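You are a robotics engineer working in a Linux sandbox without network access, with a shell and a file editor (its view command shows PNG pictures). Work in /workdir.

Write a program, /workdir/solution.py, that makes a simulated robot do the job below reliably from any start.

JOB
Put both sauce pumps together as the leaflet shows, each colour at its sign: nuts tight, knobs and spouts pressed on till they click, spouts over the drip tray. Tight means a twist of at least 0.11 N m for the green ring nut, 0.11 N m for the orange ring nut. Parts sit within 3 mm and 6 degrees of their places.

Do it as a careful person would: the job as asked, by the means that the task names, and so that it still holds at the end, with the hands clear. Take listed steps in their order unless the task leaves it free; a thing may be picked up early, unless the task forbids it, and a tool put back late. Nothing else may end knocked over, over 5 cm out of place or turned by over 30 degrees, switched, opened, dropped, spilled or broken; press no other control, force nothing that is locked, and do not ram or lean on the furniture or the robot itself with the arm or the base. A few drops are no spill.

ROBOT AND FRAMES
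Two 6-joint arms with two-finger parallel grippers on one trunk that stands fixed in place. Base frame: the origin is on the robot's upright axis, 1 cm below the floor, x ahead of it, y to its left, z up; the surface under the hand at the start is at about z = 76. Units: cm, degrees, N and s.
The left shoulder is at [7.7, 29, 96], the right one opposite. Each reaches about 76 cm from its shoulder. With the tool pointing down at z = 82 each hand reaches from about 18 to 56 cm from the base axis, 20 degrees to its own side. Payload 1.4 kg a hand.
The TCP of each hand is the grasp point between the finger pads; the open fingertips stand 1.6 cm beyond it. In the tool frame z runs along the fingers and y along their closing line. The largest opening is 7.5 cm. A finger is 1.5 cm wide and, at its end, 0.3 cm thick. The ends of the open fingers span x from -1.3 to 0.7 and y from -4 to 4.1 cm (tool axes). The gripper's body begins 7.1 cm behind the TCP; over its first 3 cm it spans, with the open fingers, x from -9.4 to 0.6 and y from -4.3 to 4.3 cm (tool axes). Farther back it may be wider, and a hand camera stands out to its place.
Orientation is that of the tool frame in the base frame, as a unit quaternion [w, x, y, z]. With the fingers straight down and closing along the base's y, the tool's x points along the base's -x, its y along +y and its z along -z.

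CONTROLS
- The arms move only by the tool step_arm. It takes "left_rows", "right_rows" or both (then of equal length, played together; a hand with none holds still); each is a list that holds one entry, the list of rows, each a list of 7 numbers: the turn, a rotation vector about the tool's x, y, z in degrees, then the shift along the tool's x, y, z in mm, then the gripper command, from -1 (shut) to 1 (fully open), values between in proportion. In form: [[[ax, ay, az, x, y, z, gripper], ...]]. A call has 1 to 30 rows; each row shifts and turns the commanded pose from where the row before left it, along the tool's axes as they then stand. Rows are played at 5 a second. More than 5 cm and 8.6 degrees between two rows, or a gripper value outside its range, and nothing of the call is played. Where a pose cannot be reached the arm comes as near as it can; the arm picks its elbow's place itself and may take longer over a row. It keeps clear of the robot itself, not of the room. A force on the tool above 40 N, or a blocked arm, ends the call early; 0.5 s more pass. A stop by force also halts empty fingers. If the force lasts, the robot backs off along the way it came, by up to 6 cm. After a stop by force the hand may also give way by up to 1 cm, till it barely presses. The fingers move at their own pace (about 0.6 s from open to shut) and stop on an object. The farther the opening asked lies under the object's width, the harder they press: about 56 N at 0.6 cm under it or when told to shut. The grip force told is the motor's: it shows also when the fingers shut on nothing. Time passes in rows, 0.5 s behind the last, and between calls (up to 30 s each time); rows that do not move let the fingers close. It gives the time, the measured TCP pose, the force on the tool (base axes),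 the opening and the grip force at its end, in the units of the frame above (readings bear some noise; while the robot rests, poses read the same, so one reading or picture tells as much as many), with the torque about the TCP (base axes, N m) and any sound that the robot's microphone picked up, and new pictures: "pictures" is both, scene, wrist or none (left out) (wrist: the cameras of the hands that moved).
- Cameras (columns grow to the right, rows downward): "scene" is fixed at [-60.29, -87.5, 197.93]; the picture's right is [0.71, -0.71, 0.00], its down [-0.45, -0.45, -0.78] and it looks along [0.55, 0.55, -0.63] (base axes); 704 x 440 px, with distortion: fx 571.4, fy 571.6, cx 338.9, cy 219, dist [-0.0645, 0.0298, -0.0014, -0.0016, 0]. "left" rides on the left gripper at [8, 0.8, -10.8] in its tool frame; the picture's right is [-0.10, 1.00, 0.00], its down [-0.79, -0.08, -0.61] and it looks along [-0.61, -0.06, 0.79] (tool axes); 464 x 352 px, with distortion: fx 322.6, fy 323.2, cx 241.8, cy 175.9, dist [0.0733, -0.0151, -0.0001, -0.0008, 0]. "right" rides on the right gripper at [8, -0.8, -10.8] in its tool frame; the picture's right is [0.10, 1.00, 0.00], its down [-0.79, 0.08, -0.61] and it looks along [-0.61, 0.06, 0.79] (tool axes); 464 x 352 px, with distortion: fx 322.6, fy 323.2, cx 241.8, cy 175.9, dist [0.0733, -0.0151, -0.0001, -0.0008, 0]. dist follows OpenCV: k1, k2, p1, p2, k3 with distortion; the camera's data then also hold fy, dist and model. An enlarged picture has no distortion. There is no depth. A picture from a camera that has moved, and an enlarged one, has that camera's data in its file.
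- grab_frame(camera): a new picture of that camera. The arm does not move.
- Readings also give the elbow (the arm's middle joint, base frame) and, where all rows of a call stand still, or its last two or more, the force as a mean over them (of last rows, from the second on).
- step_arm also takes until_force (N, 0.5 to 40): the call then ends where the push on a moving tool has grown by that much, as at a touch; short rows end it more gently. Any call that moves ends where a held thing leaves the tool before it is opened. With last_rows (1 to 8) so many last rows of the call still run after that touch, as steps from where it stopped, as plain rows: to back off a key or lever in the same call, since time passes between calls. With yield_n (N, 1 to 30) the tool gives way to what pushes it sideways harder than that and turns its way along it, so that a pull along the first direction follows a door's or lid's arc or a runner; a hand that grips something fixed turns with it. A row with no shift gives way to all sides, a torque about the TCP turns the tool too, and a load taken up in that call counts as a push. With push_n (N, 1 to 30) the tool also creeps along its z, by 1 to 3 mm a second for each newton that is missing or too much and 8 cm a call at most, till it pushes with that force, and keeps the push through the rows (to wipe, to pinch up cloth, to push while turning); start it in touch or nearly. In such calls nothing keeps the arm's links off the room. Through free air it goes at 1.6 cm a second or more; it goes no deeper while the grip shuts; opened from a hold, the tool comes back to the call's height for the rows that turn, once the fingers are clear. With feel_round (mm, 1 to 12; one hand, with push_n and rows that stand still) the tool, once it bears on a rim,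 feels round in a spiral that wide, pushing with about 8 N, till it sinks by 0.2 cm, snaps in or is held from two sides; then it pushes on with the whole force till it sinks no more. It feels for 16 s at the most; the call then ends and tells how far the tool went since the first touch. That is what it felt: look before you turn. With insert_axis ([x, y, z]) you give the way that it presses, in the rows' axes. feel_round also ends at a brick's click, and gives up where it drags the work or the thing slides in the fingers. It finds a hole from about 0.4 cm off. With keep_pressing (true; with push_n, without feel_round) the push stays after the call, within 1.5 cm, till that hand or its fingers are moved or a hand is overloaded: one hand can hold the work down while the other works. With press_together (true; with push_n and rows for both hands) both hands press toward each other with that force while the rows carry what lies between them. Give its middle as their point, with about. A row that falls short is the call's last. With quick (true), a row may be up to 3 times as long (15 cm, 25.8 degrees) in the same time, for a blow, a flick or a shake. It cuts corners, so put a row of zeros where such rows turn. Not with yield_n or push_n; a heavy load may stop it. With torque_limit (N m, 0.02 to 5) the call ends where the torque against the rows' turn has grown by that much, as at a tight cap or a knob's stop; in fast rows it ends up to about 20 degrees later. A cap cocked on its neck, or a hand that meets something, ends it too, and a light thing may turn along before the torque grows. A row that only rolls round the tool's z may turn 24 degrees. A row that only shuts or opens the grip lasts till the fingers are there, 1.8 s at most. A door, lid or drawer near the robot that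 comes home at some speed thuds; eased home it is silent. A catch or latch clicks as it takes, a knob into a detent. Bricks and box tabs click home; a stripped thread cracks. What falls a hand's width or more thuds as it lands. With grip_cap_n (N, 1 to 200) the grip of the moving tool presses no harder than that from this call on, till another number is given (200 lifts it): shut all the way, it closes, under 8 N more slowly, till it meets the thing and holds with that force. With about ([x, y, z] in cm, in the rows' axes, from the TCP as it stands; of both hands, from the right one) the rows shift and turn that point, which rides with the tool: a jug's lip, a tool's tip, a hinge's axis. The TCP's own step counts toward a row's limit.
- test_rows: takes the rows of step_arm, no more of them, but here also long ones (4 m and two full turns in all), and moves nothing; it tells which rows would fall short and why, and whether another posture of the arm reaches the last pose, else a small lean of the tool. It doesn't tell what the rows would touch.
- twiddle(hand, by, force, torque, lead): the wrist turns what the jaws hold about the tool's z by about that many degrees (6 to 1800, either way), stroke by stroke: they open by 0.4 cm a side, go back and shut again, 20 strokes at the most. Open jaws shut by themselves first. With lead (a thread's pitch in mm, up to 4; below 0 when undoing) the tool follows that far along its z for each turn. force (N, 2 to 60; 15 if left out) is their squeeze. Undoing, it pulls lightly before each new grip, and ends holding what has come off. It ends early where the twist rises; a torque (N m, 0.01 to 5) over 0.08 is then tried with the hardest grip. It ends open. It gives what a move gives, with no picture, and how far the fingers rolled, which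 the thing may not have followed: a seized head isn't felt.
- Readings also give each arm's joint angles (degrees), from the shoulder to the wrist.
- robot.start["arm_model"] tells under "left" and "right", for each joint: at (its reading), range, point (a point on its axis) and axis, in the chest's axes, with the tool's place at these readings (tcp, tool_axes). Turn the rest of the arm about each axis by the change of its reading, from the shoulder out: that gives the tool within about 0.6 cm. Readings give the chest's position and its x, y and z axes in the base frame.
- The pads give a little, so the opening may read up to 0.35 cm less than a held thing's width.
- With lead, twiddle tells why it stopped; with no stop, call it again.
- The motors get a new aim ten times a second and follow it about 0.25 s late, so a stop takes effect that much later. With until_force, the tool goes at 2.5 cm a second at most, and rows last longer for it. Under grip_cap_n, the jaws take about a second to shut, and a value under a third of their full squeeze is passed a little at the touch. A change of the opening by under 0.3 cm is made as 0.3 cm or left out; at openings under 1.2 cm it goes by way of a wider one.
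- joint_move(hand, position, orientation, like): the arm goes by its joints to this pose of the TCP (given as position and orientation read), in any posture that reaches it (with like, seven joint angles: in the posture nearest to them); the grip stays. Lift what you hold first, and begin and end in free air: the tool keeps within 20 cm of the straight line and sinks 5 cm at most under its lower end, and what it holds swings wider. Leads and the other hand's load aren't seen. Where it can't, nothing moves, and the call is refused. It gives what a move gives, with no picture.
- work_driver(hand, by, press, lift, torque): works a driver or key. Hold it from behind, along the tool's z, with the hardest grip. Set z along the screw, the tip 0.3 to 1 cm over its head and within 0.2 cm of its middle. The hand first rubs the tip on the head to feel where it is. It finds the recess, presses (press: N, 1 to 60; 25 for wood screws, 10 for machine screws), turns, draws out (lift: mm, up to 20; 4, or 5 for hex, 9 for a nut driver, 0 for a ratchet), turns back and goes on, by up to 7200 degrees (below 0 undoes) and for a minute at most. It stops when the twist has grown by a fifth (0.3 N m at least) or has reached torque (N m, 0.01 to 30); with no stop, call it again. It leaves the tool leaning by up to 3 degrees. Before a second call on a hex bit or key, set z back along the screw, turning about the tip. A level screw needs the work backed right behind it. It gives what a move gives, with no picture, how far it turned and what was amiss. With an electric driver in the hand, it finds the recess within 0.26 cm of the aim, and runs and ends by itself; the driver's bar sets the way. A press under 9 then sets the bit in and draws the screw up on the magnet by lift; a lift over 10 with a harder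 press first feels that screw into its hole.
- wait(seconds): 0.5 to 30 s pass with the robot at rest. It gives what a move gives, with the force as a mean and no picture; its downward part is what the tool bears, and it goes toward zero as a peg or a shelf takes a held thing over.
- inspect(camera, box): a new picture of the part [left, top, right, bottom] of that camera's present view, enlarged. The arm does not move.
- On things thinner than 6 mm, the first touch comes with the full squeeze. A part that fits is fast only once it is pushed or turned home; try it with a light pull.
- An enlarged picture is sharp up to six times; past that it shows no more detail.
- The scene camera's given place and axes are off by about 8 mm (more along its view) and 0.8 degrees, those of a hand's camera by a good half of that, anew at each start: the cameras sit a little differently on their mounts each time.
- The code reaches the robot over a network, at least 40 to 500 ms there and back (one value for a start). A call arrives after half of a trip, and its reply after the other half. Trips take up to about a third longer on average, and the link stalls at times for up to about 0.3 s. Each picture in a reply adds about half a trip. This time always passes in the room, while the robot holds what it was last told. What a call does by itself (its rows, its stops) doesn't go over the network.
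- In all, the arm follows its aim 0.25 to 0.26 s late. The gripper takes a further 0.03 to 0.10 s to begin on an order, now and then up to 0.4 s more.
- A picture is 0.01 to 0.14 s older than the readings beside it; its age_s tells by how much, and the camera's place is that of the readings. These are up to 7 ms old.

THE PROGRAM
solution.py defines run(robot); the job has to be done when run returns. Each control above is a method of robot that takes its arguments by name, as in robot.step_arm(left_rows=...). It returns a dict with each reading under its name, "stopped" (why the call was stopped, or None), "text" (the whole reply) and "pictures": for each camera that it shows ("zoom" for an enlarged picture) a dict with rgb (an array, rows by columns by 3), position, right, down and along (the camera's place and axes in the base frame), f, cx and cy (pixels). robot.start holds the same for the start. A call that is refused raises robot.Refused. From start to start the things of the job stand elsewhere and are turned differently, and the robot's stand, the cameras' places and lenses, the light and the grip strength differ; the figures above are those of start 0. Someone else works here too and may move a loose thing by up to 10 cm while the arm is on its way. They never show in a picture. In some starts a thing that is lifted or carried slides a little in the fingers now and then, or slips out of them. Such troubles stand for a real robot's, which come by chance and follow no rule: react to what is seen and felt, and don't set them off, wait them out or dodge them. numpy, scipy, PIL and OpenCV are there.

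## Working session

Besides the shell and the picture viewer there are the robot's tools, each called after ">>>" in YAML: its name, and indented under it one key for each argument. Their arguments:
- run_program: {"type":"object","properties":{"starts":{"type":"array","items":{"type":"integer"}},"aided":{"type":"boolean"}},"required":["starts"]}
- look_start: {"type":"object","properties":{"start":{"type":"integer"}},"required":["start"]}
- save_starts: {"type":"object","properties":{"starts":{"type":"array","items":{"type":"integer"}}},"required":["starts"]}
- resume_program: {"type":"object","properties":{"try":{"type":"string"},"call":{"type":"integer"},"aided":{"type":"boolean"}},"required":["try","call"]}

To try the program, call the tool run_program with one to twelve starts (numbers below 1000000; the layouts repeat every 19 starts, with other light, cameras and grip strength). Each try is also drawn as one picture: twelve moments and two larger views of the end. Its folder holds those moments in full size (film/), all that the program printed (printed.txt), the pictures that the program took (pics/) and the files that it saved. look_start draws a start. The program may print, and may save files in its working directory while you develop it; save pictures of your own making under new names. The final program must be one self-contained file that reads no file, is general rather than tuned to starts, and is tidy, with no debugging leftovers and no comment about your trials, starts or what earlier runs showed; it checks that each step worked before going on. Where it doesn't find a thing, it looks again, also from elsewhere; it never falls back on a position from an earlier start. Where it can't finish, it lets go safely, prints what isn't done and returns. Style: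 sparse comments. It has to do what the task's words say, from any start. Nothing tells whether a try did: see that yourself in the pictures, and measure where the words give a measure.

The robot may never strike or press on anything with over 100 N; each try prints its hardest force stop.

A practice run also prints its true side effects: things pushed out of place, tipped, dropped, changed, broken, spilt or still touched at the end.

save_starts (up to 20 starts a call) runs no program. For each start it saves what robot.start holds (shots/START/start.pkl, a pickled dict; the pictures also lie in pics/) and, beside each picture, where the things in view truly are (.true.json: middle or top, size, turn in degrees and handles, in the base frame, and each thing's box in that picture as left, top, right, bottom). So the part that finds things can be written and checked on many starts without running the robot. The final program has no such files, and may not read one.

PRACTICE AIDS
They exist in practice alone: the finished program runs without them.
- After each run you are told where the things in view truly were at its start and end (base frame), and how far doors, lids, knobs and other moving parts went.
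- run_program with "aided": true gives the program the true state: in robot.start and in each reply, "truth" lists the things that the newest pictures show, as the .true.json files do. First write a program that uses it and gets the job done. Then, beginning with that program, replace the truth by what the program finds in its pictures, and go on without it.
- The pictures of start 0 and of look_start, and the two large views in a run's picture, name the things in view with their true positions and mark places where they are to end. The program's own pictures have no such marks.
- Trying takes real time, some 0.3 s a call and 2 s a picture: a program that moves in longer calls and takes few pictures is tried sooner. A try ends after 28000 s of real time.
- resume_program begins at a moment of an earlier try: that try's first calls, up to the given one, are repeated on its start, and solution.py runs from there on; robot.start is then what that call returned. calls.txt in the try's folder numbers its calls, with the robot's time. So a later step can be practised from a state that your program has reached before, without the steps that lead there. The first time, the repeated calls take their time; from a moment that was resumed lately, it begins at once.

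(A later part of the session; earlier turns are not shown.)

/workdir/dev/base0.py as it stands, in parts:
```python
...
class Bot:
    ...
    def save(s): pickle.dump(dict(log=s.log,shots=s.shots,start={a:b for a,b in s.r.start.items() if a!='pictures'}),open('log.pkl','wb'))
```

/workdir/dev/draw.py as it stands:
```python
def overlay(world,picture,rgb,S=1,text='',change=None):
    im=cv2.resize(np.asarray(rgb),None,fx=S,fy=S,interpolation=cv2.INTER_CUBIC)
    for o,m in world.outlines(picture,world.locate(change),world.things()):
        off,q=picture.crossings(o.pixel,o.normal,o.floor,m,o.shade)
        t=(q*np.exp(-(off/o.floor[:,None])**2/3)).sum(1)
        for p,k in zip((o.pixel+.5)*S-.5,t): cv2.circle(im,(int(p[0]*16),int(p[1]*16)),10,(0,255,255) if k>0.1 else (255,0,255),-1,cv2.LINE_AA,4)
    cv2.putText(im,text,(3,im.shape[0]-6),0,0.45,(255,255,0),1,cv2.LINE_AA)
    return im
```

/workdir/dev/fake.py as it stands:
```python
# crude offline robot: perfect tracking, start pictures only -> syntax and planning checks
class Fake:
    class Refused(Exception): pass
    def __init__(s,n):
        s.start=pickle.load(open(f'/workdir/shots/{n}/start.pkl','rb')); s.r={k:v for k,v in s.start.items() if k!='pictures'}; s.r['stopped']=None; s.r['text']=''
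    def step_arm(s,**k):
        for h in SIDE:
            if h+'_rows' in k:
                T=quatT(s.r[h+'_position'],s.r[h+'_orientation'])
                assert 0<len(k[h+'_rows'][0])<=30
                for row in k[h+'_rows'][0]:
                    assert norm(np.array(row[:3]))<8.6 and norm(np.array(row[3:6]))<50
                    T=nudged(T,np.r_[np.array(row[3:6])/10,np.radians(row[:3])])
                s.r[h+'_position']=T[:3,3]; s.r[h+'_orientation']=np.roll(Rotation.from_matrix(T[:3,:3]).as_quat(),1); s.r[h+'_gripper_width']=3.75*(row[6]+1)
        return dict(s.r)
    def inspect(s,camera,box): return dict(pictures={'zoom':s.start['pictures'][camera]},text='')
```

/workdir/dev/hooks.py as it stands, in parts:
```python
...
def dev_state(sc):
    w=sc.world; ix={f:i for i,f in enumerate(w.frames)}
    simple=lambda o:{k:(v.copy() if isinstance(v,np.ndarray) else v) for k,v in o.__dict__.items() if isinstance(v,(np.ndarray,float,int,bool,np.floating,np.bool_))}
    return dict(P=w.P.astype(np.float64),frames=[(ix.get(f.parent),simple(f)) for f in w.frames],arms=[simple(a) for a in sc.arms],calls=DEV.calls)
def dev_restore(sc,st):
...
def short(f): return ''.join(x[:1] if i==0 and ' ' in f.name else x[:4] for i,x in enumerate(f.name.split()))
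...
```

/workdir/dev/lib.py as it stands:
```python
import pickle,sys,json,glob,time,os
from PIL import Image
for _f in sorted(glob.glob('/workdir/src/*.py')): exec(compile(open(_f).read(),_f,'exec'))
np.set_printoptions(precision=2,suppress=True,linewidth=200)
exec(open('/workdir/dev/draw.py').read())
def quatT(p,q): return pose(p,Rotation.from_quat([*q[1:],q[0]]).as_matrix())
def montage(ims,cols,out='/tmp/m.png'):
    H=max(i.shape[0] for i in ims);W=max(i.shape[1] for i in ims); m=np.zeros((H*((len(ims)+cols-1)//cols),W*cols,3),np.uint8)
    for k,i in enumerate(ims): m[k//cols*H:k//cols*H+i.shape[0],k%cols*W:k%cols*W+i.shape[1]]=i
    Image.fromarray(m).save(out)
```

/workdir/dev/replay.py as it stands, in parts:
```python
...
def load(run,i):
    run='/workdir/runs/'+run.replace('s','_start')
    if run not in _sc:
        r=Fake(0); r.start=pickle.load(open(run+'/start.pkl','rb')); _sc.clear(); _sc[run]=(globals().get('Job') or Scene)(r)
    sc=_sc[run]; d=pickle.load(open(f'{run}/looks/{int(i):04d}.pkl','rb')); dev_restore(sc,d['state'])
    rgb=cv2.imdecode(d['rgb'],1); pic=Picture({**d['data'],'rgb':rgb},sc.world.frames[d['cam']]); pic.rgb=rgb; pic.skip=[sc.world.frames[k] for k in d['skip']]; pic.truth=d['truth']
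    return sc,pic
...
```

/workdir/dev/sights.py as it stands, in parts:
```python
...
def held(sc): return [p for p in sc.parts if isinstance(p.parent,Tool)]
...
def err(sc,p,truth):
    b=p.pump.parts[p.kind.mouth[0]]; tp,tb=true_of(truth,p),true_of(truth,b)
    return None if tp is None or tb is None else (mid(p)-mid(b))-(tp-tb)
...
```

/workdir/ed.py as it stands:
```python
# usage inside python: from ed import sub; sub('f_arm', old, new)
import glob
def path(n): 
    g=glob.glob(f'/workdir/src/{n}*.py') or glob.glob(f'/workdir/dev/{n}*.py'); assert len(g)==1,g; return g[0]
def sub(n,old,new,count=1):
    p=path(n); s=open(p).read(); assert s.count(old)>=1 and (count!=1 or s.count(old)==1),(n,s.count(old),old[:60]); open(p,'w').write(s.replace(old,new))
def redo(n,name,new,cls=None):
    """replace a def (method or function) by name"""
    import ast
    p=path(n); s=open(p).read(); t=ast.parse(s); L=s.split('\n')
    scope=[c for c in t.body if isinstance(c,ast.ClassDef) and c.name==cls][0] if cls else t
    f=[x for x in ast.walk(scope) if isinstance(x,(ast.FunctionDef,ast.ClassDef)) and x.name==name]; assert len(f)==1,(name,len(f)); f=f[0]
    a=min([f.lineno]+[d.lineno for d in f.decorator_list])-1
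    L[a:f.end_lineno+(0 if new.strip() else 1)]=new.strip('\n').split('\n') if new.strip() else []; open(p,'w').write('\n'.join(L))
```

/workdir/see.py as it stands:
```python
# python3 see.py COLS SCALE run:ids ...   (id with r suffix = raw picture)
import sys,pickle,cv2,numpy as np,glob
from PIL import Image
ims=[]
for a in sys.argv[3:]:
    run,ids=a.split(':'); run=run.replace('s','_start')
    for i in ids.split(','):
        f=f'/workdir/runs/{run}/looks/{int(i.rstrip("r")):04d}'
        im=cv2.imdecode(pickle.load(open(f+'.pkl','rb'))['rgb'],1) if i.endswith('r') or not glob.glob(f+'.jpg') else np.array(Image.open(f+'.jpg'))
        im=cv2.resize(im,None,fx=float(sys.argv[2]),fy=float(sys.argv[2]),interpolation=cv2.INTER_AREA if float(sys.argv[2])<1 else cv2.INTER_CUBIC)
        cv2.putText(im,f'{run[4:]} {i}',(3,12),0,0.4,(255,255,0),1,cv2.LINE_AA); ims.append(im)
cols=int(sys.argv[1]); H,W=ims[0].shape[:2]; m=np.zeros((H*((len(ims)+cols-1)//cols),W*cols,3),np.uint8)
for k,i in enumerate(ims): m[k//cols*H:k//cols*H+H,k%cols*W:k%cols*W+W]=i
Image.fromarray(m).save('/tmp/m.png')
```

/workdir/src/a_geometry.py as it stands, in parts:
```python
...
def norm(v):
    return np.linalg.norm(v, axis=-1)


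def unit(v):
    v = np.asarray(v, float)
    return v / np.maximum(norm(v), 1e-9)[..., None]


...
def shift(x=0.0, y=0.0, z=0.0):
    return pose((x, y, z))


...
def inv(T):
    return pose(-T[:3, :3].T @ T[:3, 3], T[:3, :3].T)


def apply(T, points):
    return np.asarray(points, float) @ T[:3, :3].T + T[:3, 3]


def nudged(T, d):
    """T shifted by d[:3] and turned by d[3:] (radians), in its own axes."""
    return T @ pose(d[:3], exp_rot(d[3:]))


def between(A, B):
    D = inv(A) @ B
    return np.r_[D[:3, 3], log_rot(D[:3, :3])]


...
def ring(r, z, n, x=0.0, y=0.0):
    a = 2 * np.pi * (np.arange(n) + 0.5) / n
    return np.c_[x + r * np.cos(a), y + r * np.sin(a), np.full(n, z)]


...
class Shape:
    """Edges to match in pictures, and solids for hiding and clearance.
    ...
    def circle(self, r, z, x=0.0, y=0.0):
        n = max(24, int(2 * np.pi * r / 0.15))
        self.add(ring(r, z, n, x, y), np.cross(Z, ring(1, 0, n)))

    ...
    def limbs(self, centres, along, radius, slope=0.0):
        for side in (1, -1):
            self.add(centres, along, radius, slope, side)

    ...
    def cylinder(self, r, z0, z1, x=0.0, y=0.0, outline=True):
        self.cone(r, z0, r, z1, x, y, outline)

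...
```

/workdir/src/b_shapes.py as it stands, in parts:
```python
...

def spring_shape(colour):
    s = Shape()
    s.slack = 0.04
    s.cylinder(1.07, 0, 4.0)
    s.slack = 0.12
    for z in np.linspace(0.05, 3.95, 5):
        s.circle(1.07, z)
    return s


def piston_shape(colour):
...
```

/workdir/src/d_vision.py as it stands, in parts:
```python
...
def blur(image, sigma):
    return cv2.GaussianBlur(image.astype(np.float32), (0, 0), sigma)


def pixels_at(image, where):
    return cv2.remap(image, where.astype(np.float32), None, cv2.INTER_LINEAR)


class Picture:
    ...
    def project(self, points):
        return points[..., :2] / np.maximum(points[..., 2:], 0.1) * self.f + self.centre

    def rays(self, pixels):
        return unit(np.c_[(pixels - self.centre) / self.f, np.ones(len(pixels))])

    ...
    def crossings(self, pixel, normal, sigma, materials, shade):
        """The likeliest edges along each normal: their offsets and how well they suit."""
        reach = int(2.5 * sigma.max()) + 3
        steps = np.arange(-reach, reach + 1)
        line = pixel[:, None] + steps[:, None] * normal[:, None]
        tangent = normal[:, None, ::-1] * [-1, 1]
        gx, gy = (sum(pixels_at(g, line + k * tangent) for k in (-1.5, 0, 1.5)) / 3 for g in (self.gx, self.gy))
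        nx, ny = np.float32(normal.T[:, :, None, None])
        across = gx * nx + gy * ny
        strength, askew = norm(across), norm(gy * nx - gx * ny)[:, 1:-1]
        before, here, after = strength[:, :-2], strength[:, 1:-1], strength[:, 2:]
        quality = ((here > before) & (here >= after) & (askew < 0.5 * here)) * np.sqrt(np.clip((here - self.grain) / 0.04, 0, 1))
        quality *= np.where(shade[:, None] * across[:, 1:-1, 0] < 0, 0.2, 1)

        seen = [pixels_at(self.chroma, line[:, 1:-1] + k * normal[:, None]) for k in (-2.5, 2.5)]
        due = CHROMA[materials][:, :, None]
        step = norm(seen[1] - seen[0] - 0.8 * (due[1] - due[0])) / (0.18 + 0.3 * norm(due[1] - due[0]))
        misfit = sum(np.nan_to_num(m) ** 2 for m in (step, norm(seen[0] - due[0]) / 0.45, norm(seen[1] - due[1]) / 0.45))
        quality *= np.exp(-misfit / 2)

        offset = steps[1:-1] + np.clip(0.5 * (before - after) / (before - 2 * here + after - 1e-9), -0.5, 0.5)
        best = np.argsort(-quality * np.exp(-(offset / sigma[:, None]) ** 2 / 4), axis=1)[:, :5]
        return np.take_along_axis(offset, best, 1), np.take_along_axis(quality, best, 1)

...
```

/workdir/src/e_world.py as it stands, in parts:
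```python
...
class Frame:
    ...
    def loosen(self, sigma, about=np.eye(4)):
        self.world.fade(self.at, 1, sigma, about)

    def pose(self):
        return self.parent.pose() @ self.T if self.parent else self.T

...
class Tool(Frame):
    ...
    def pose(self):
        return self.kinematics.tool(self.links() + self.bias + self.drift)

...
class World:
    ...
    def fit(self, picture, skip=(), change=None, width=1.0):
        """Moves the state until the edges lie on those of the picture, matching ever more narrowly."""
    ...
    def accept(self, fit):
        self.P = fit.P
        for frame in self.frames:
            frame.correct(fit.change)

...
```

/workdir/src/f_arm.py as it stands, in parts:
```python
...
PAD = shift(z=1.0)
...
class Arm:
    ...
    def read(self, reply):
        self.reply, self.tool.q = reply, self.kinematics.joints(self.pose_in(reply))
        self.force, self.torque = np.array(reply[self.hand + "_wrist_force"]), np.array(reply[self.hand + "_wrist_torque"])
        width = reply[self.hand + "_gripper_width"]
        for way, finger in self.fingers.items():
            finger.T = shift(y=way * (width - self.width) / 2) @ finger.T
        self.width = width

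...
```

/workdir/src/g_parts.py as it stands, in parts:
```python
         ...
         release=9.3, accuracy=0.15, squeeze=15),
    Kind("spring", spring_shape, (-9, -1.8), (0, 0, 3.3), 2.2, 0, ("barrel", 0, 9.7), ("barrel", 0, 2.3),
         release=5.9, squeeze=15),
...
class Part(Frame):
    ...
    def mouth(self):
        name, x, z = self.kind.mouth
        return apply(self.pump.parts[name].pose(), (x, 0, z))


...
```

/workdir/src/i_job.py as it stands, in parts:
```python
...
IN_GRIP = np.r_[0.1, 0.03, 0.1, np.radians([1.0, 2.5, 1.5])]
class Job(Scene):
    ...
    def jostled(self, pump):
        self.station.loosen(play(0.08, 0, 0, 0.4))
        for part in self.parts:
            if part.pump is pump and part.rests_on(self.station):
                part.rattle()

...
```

```bash
cd /workdir && python3 dev/sights.py 019s0 019s5 | sed -E 's/ +/ /g' | paste - - -
```

```text
019s0 132 glid [-0.03 -0.01 0.02] 65 64	019s0 135 glid [0.06 0. 0.05] 61 51	019s0 141 glid [ 0.04 -0.08 -0.04] 63 53
019s0 166 olid [-0.02 -0.01 -0.04] 48 71	019s0 169 olid [-0.02 -0.01 0.03] 51 52	019s0 173 olid [-0.01 -0.01 0. ] 49 61
019s0 196 gbarr [ 0.01 0. -0.08] 71 82	019s0 202 gbarr [ 0.08 -0.02 -0.02] 71 81	019s0 228 obarr [ 0.01 -0.02 -0.03] 68 50
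019s0 252 gball [-0. -0.11 0.04] 0 74	019s0 256 gball [ 0.06 -0.06 0.05] 0 75	019s0 279 oball [-0.13 -0.01 0.11] 0 47
019s0 304 gspri [0.04 0.09 0.29] 73 72	019s0 326 ospri [-0.11 -0.2 -0.14] 56 43	019s0 329 ospri [-0.17 -0.15 -0.18] 57 41
019s0 355 gpist [-0.01 0.1 0.21] 64 73	019s0 359 gpist [-0.03 0.04 0.27] 61 73	019s0 383 opist [-0.1 -0.11 0.15] 67 30
019s0 387 opist [-0.06 -0.16 0.26] 68 29	019s0 391 opist [-0.12 -0.13 0.2 ] 66 30	019s5 154 glid [-0.02 0.06 -0.01] 67 57
019s5 180 olid [ 0.08 -0.05 -0. ] 51 71	019s5 184 olid [ 0.05 -0.03 -0.03] 50 60	019s5 212 gbarr [-0.27 -0.02 0. ] 77 42
019s5 217 gbarr [-0.2 0.02 0.03] 81 48		
```

```bash
cd /workdir && python3 see.py 3 1.0 019s0:383,384,356 019s5:212,213 019s0:280
```

```text
(no output)
```

View /tmp/m.png

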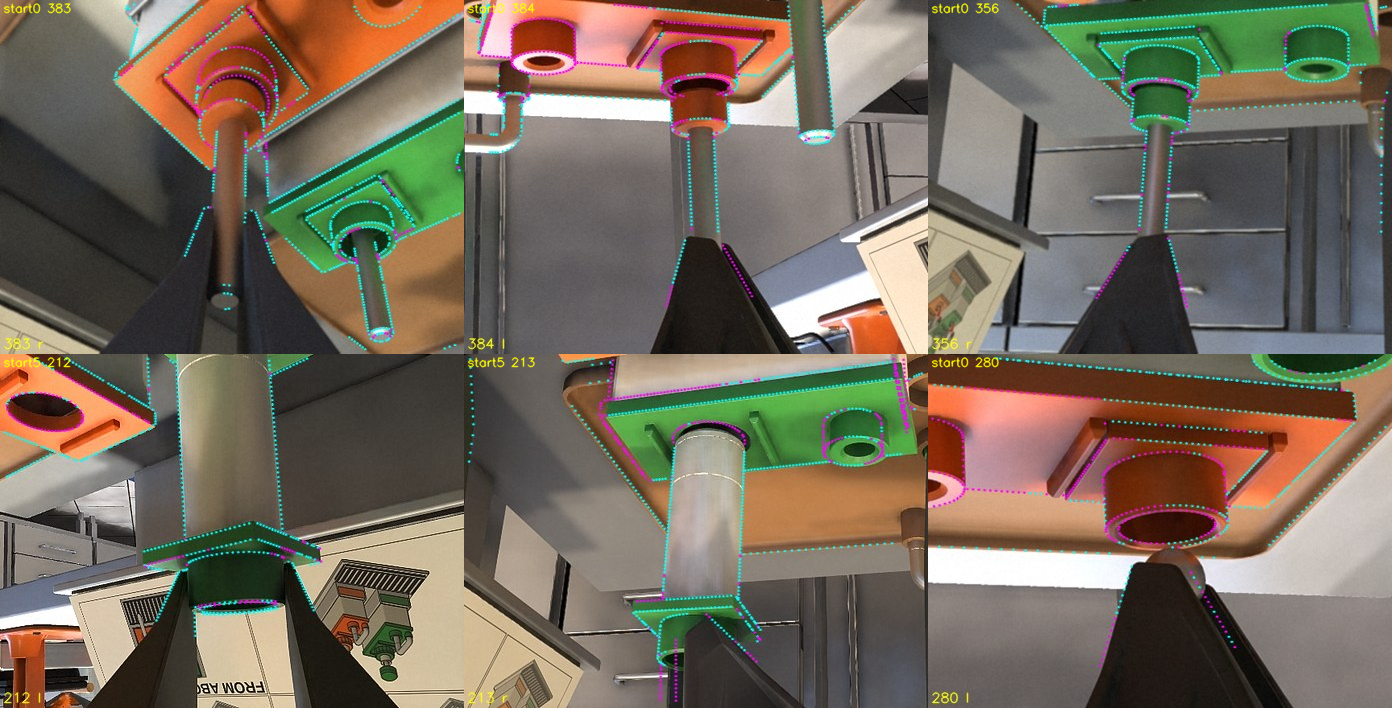

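```bash
cd /workdir && cat > /tmp/b.py <<'E'
exec(open('/workdir/dev/replay.py').read())
ims=[]
for run,i,box in (('019s0',330,(180,120,320,300)),('019s0',305,(170,110,310,290)),('019s0',329,(160,125,300,305))):
    sc,p=load(run,i); ims.append(cv2.resize(p.rgb[box[1]:box[3],box[0]:box[2]],None,fx=3,fy=3,interpolation=cv2.INTER_CUBIC))
Image.fromarray(np.hstack(ims)).save('/tmp/m.png')
E
python3 /tmp/b.py
```

```text
(no output)
```

View /tmp/m.png

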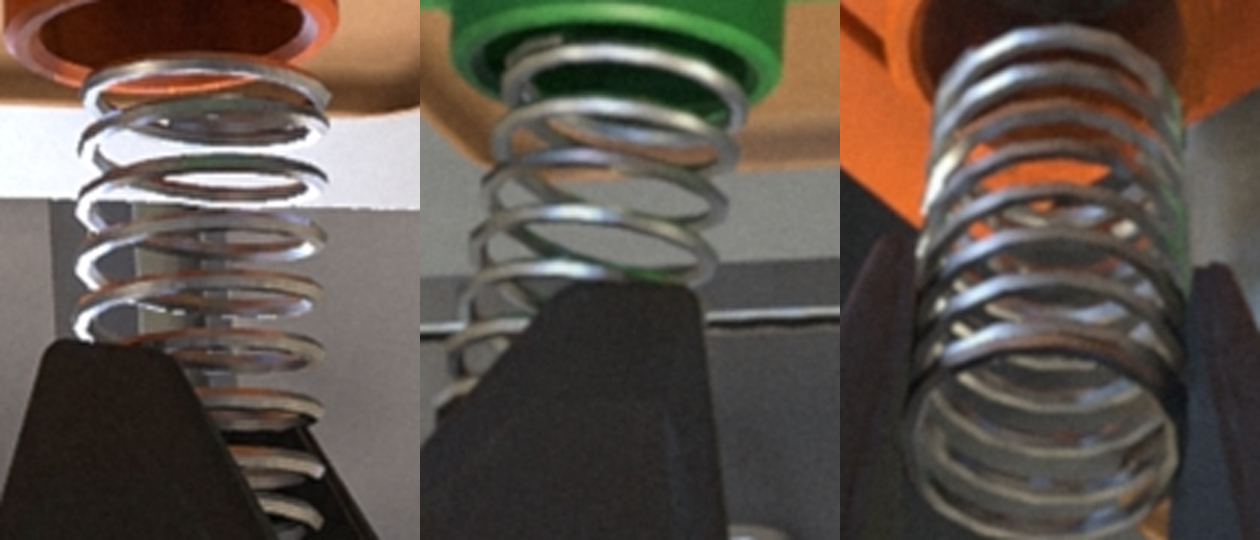

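```bash
cd /workdir && cat > /tmp/b.py <<'E'
exec(open('/workdir/dev/replay.py').read())
from scipy.optimize import minimize
from scipy.ndimage import map_coordinates
D=[]
for run,i,nm,d in (('019s0',330,'orange spring',(0.2,0.1,0.15)),('019s0',305,'green spring',(0,0,-0.2)),('019s0',329,'orange spring',(0.2,0.1,0.15)),('019s0',304,'green spring',(0,0,0)),('019s0',316,'orange spring',(0,0,0)),('017s1',274,'green spring',(0,0,0)),('017s1',253,'green spring',(0,0,0)),('017s1',273,'green spring',(0,0,0))):
    sc,p=load(run,i); sc.world.accept(sc.world.fit(p,p.skip)); part=[x for x in sc.parts if x.name==nm][0]
    M=inv(p.camera.pose())@shift(*d)@part.pose(); D.append((p,M))
def helix(x,hand):
    ph,n,e,R,r,p0=x; t=np.linspace(0,n,500); a=hand*2*np.pi*t+ph
    P=np.c_[R*np.cos(a),R*np.sin(a),np.interp(t,[0,e,n-e,n],[r,r+p0*e,4-r-p0*e,4-r])]
    return P,unit(np.gradient(P,axis=0))
def edges(x,hand,M):
    P,A=helix(x,hand); eye=inv(M)[:3,3]; N=unit(np.cross(A,eye-P)); return np.vstack([P+x[4]*N,P-x[4]*N]),np.vstack([A,A])
def score(x,hand,p,M):
    P,A=edges(x,hand,M); u=p.project(apply(M,P)); t=unit(p.project(apply(M,P+0.01*A))-u)
    gx,gy=(pixels_at(g,u[None])[0] for g in (p.gx,p.gy))
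    ac=norm(gx*t[:,1:]-gy*t[:,:1]); al=norm(gx*t[:,:1]+gy*t[:,1:])
    return np.tanh((ac-al)/0.06).mean()
def fitpose(x,hand,p,M,wide):
    best=None
    for dz in ((-0.2,-0.1,0,0.1,0.2) if wide else (0,)):
        r=minimize(lambda d:-score(x,hand,p,nudged(M,np.r_[d[:3],d[3:]*0.2,0]))+0.2*(d**2).sum(),[0,0,dz,0,0],method='Nelder-Mead',options=dict(initial_simplex=np.r_[np.zeros((1,5)),0.04*np.eye(5)]+[0,0,dz,0,0],maxfev=120))
        if best is None or r.fun<best.fun: best=r
    return -best.fun,nudged(M,np.r_[best.x[:3],best.x[3:]*0.2,0])
res=[]
for hand in (1,-1):
  for ph in np.radians([0,90,180,270]):
    x=np.array([ph,8,0.75,1.02,0.08,0.16]); f=[fitpose(x,hand,p,M,1) for p,M in D]; res.append((np.mean([a for a,_ in f]),hand,x,[m for _,m in f])); print(hand,np.degrees(ph),np.array([a for a,_ in f]))
for s,hand,x,Ms in sorted(res,key=lambda r:-r[0])[:2][::-1]:
  for it in range(5):
    x=minimize(lambda x:-np.mean([score(x,hand,p,M) for (p,_),M in zip(D,Ms)]),x,method='Nelder-Mead',options=dict(initial_simplex=x+np.r_[np.zeros((1,6)),np.diag([.3,.1,.1,.02,.01,.05])],maxfev=300)).x
    f=[fitpose(x,hand,p,M,0) for (p,_),M in zip(D,Ms)]; Ms=[m for _,m in f]
  print(hand,x.round(3).tolist(),np.array([a for a,_ in f]),np.mean([a for a,_ in f]))
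ims=[]
for (p,M0),M in zip(D,Ms):
    P,_=helix(x,hand); u=p.project(apply(M,P)); c=(u.mean(0)-[60,85]).astype(int).clip(0); im=cv2.resize(p.rgb[c[1]:c[1]+170,c[0]:c[0]+120],(300,425),interpolation=cv2.INTER_CUBIC)
    for v in ((u-c+0.5)*2.5-0.5)[::2]: cv2.circle(im,tuple(np.round(v).astype(int)),1,(0,255,255),-1)
    ims.append(im); print(between(M0,M))
Image.fromarray(np.hstack([ims[k] for k in (0,1,2,5)])).save('/tmp/m.png')
E
python3 /tmp/b.py
```

```text
1 0.0 [0.35 0.21 0.39 0.41 0.35 0.26 0.42 0.38]
1 90.0 [0.34 0.2  0.38 0.41 0.36 0.26 0.46 0.39]
1 180.0 [0.32 0.21 0.37 0.39 0.37 0.28 0.44 0.4 ]
1 270.0 [0.33 0.22 0.37 0.41 0.35 0.27 0.41 0.35]
-1 0.0 [0.3  0.2  0.36 0.41 0.35 0.23 0.4  0.37]
-1 90.0 [0.29 0.22 0.38 0.41 0.35 0.23 0.4  0.36]
-1 180.0 [0.27 0.21 0.37 0.4  0.35 0.22 0.43 0.36]
-1 270.0 [0.28 0.2  0.37 0.4  0.37 0.22 0.43 0.37]
1 [3.131, 8.001, 0.749, 1.02, 0.077, 0.178] [0.34 0.21 0.37 0.4  0.38 0.3  0.47 0.42] 0.36000450381416066
1 [1.575, 8.0, 0.745, 1.021, 0.072, 0.223] [0.37 0.24 0.39 0.42 0.39 0.32 0.49 0.44] 0.380530544104408
[ 0.07 -0.08  0.    0.02 -0.01 -0.  ]
[ 0.01  0.16 -0.06  0.05  0.   -0.  ]
[-0.01  0.07  0.06 -0.03  0.03  0.  ]
[-0.07  0.05 -0.03  0.01  0.01 -0.  ]
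[ 0.15  0.1  -0.04  0.01 -0.02 -0.  ]
[ 0.05  0.18 -0.27 -0.04  0.04 -0.  ]
[ 0.1  -0.05  0.01  0.   -0.    0.  ]
[-0.02 -0.05  0.07 -0.01  0.01 -0.  ]
```

View /tmp/m.png

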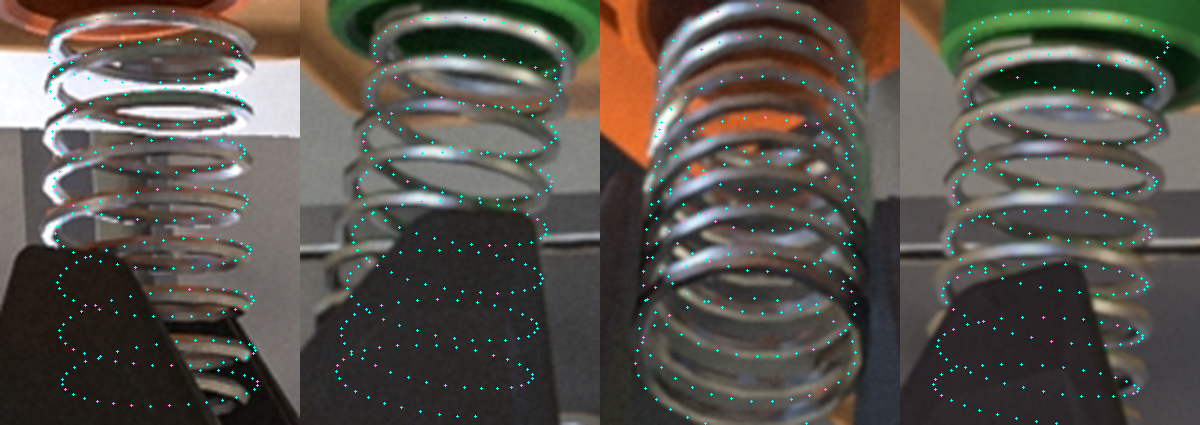

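```bash
cd /workdir && python3 - <<'E'
s=open('/tmp/b.py').read()
a=s.index('res=[]'); b=s.index('ims=[]')
mid='''
def hit(p,M,u,R=1.02):
    I=inv(M); o=I[:3,3]; d=I[:3,:3]@p.rays(np.array([u],float))[0]
    A=d[:2]@d[:2]; B=o[:2]@d[:2]; C=o[:2]@o[:2]-R*R; t=(-B-np.sqrt(max(B*B-A*C,0)))/A; q=o+t*d
    return round(np.degrees(np.arctan2(q[1],q[0]))),round(q[2],2)
print([hit(*D[0],(180+205/3,120+y/3)) for y in (65,105,165,222,280,340,400,455)],hit(*D[0],(180+325/3,120+97/3)))
print([hit(*D[1],(170+(x-420)/3,110+y/3)) for x,y in ((625,52),(615,104),(603,158),(593,213),(580,267))],hit(*D[1],(170+142/3,110+41/3)))
print([hit(*D[2],(160+(x-840)/3,125+y/3)) for x,y in ((1050,35),(1050,70),(1048,110),(1047,150),(1046,192),(1045,235),(1044,285),(1043,330),(1043,352))])
'''
open('/tmp/c.py','w').write(s[:a]+mid)
E
python3 /tmp/c.py | sed 's/np.float64//g'
```

```text
[(101, (0.2)), (102, (0.57)), (104, (1.12)), (106, (1.63)), (108, (2.15)), (110, (2.69)), (112, (3.22)), (113, (3.7))] (21, (0.23))
[(-130, (0.12)), (-127, (0.61)), (-123, (1.11)), (-120, (1.62)), (-116, (2.11))] (-97, (0.03))
[(-134, (0.35)), (-134, (0.77)), (-134, (1.24)), (-134, (1.7)), (-134, (2.16)), (-134, (2.61)), (-134, (3.12)), (-134, (3.56)), (-135, (3.77))]
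```

```bash
cd /workdir && sed -i 's/for hand in (1,-1):/for hand in (1,):/; s/np.radians(\[0,90,180,270\])/np.radians([-90])/; s/\[ph,8,0.75,/[ph,9,1,/' /tmp/b.py && python3 /tmp/b.py
```

```text
1 -90.0 [0.34 0.22 0.36 0.39 0.4  0.31 0.42 0.39]
1 [-1.567, 8.997, 1.03, 1.025, 0.074, 0.169] [0.37 0.23 0.37 0.4  0.41 0.33 0.45 0.41] 0.3718871452804551
[ 0.09  0.07  0.07  0.04 -0.06  0.  ]
[-0.07  0.01 -0.1   0.01  0.01  0.  ]
[-0.05  0.06  0.13  0.01  0.    0.  ]
[-0.14  0.04 -0.16 -0.    0.02  0.  ]
[ 0.04 -0.04  0.14 -0.01 -0.   -0.  ]
[-0.    0.01 -0.26 -0.01  0.04  0.  ]
[-0.1   0.02  0.2   0.    0.02  0.  ]
[-0.14  0.03  0.15 -0.    0.02 -0.  ]
```

View /tmp/m.png

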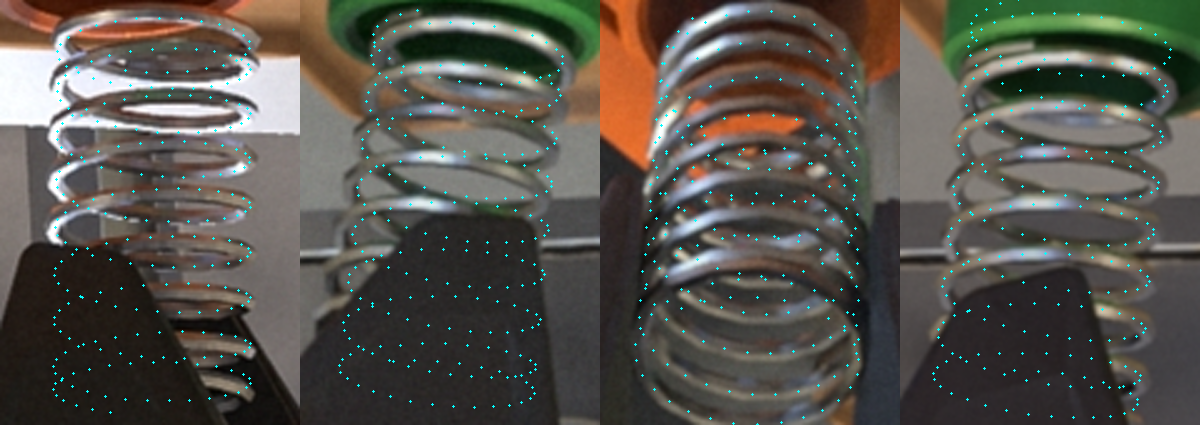

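```bash
cd /workdir && python3 - <<'E'
s=open('/tmp/b.py').read()
a=s.index('def helix')
mid='''
rows=[]
for p,M in D:
    eye=inv(M)[:3,3]; side=unit(np.cross(Z,eye)); r=np.arange(-1.7,1.7,0.02); z=np.arange(0.2,2.2,0.02)
    P=r[None,:,None]*side+z[:,None,None]*Z; u=p.project(apply(M,P)); t=unit(p.project(apply(M,P+0.01*Z))-u)
    E=norm(pixels_at(p.gx,u)*t[...,:1]+pixels_at(p.gy,u)*t[...,1:])
    im=cv2.resize(pixels_at(p.rgb,u),None,fx=1.8,fy=1.8); g=np.full((110,im.shape[1],3),255,np.uint8)
    for e,c in ((E[:50].mean(0),(255,0,0)),(E[50:].mean(0),(0,0,255))):
        cv2.polylines(g,[np.int32(np.c_[np.arange(len(r))*1.8,108-e*800])],0,c)
    rows.append(np.vstack([im,g])); print(round(p.grain,3),round(p.f/M[2,3]),end='; ')
Image.fromarray(np.vstack([np.hstack(rows[:4]),np.hstack(rows[4:])])).save('/tmp/m.png')
'''
open('/tmp/c.py','w').write(s[:a]+mid)
E
python3 /tmp/c.py
```

```text
0.006 37; 0.009 37; 0.012 38; 0.011 39; 0.009 30; 0.005 39; 0.006 29; 0.009 42; 
```

View /tmp/m.png

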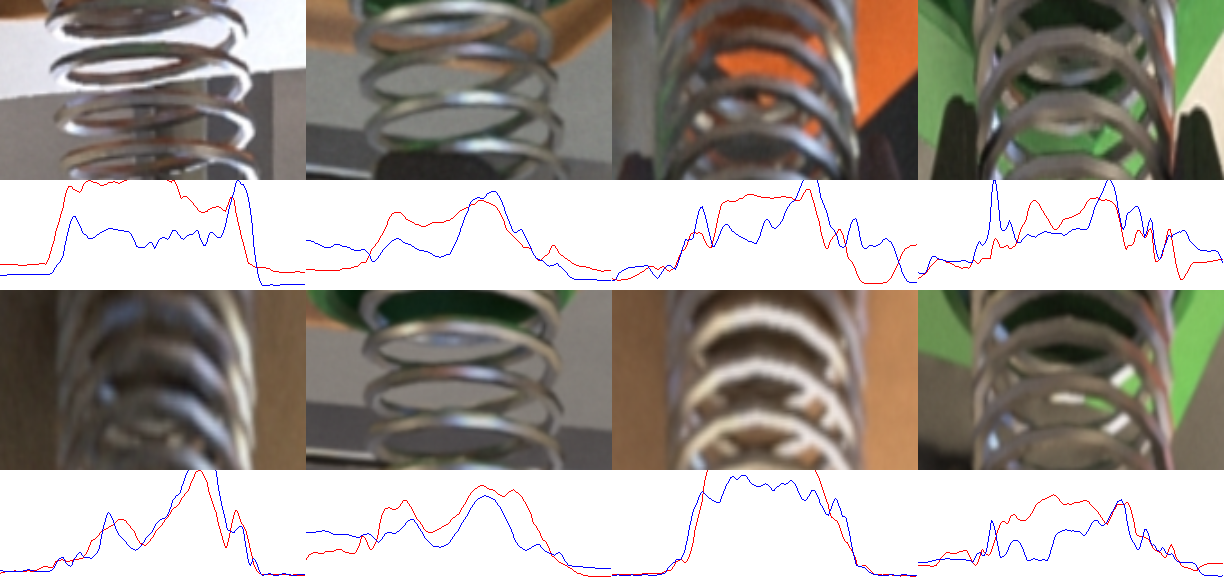

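```bash
cd /workdir && cat > /tmp/e.py <<'E'
from ed import *
redo('b_shapes','spring_shape','''
def spring_shape(colour):
    s = Shape()
    s.slack = 0.04
    for z in (0.16, 3.84):
        s.limbs(ring(1.02, z, 40), np.cross(Z, ring(1, 0, 40)), 0.085)
    s.slack = 0.12
    s.cylinder(1.05, 0.05, 3.9)
    return s
''')
sub('d_vision','''        step = norm(seen[1] - seen[0] - 0.8 * (due[1] - due[0])) / (0.18 + 0.3 * norm(due[1] - due[0]))
''','''        contrast = norm(due[1] - due[0])
        step = norm(seen[1] - seen[0] - 0.8 * (due[1] - due[0])) / (0.18 + np.where(contrast, 0.3 * contrast, 0.6 * norm(due[0])))
''')
E
export PYTHONPATH=/workdir; python3 /tmp/e.py; cat dev/lib.py; cat > /tmp/b.py <<'E'
exec(open('/workdir/dev/sights.py').read().split("if __name__")[0])
ims=[]
for run,i in (('019s0',228),('019s0',279),('019s0',383),('019s5',212),('019s0',355),('019s0',326)):
    sc,pic2=load(run,i+1); sc,pic=load(run,i); p=held(sc)[0]; sc.jostled(p.pump); p.loosen(IN_GRIP,inv(p.T)@PAD); b=p.pump.parts[p.kind.mouth[0]]; o=[]
    for P in (pic,pic2):
        f=sc.world.fit(P,P.skip); sc.world.accept(f); o+=[f.support.get(p,0),f.support.get(b,0)]
    print(run,i,short(p),err(sc,p,pic2.truth),np.array(o)); ims.append(overlay(sc.world,pic2,pic2.rgb,1,str(i)))
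Image.fromarray(np.vstack([np.hstack(ims[:3]),np.hstack(ims[3:])])).save('/tmp/m.png')
E
python3 /tmp/b.py
```

```text
import pickle,sys,json,glob,time,os
from PIL import Image
for _f in sorted(glob.glob('/workdir/src/*.py')): exec(compile(open(_f).read(),_f,'exec'))
np.set_printoptions(precision=2,suppress=True,linewidth=200)
exec(open('/workdir/dev/draw.py').read())
def quatT(p,q): return pose(p,Rotation.from_quat([*q[1:],q[0]]).as_matrix())
def montage(ims,cols,out='/tmp/m.png'):
    H=max(i.shape[0] for i in ims);W=max(i.shape[1] for i in ims); m=np.zeros((H*((len(ims)+cols-1)//cols),W*cols,3),np.uint8)
    for k,i in enumerate(ims): m[k//cols*H:k//cols*H+i.shape[0],k%cols*W:k%cols*W+i.shape[1]]=i
    Image.fromarray(m).save(out)Traceback (most recent call last):
  File "/tmp/b.py", line 1, in <module>
    exec(open('/workdir/dev/sights.py').read().split("if __name__")[0])
    ~~~~^^^^^^^^^^^^^^^^^^^^^^^^^^^^^^^^^^^^^^^^^^^^^^^^^^^^^^^^^^^^^^^
  File "<string>", line 1, in <module>
  File "<string>", line 1, in <module>
  File "<string>", line 3, in <module>
  File "/workdir/src/a_geometry.py", line 7, in <module>
    import cv2
ModuleNotFoundError: No module named 'cv2'
```

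View /tmp/m.png

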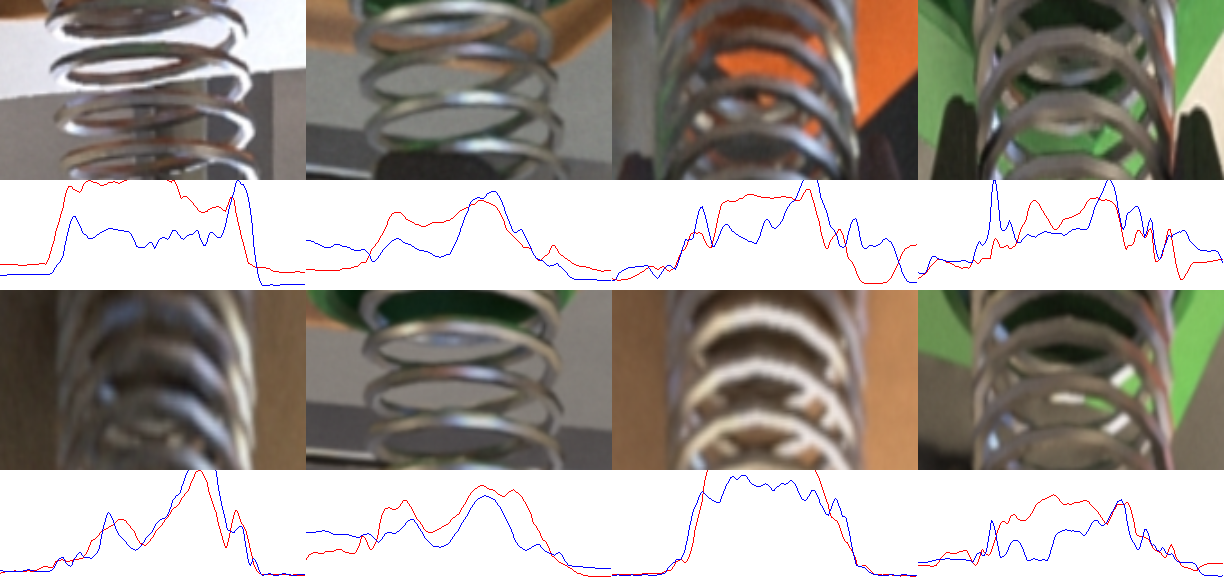

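```bash
cd /workdir && python3 /tmp/b.py
```

```text
019s0 228 obarr [ 0.02 -0.   -0.03] [0.76 0.85 0.73 0.64]
019s0 279 oball [-0.13  0.    0.09] [0.67 0.77 0.   0.68]
019s0 383 opist [-0.11 -0.09  0.16] [0.72 0.72 0.71 0.62]
019s5 212 gbarr [-0.02 -0.1  -0.04] [0.79 0.68 0.77 0.85]
019s0 355 gpist [-0.    0.07  0.21] [0.77 0.76 0.66 0.79]
019s0 326 ospri [-0.28 -0.38 -0.11] [0.78 0.72 0.34 0.65]
```

View /tmp/m.png

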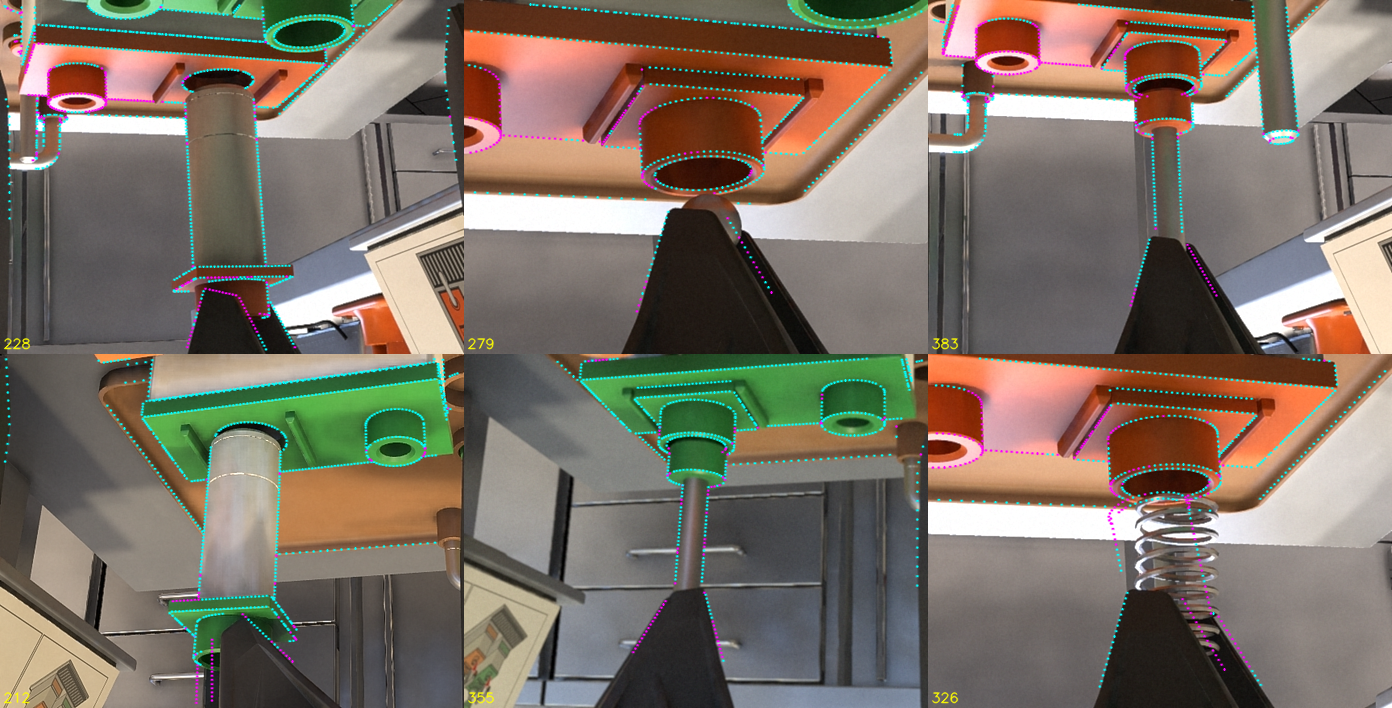

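```bash
cd /workdir && grep -n "def spring_shape" -A10 src/b_shapes.py && grep -n "contrast" src/d_vision.py
```

```text
98:def spring_shape(colour):
99-    s = Shape()
100-    s.slack = 0.04
101-    for z in (0.16, 3.84):
102-        s.limbs(ring(1.02, z, 40), np.cross(Z, ring(1, 0, 40)), 0.085)
103-    s.slack = 0.12
104-    s.cylinder(1.05, 0.05, 3.9)
105-    return s
106-
107-
108-def piston_shape(colour):
50:        contrast = norm(due[1] - due[0])
51:        step = norm(seen[1] - seen[0] - 0.8 * (due[1] - due[0])) / (0.18 + np.where(contrast, 0.3 * contrast, 0.6 * norm(due[0])))
```

```bash
cd /workdir && cat > /tmp/c.py <<'E'
exec(open('/workdir/dev/replay.py').read())
top,bot=[],[]
for run,i,nm in (('019s0',330,'orange'),('019s0',305,'green'),('017s1',274,'green'),('019s0',329,'orange'),('019s0',304,'green'),('019s0',316,'orange'),('017s1',253,'green'),('017s1',273,'green')):
    sc,p=load(run,i); part=[x for x in sc.parts if x.name==nm+' spring'][0]
    M=inv(p.camera.pose())@part.pose(); c=apply(M,(0,0,1.7)); s=p.f/c[2]; u=p.project(c).astype(int)
    k=lambda d:cv2.getStructuringElement(cv2.MORPH_ELLIPSE,(int(d*s)|1,)*2)
    L=np.log(blur(p.rgb,0.8).mean(-1)+30)
    v=np.ones((int(0.45*s)|1,1),np.uint8)
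    thin=cv2.morphologyEx(L,cv2.MORPH_CLOSE,v)-cv2.morphologyEx(L,cv2.MORPH_OPEN,v)
    W=np.clip((thin-0.04)/0.08,0,1); v=np.ones((int(0.55*s)|1,1),np.uint8)
    W=cv2.morphologyEx(cv2.morphologyEx(W,cv2.MORPH_CLOSE,v),cv2.MORPH_OPEN,v)
    crop=lambda a:cv2.getRectSubPix(a,(150,220),(int(u[0]),int(u[1])))
    top.append(crop(p.rgb)); bot.append(crop(np.uint8(np.dstack([W*255]*3)*0.6+p.rgb*0.4)))
Image.fromarray(np.vstack([np.hstack(top),np.hstack(bot)])).save('/tmp/m.png')
E
python3 /tmp/c.py
```

```text
(no output)
```

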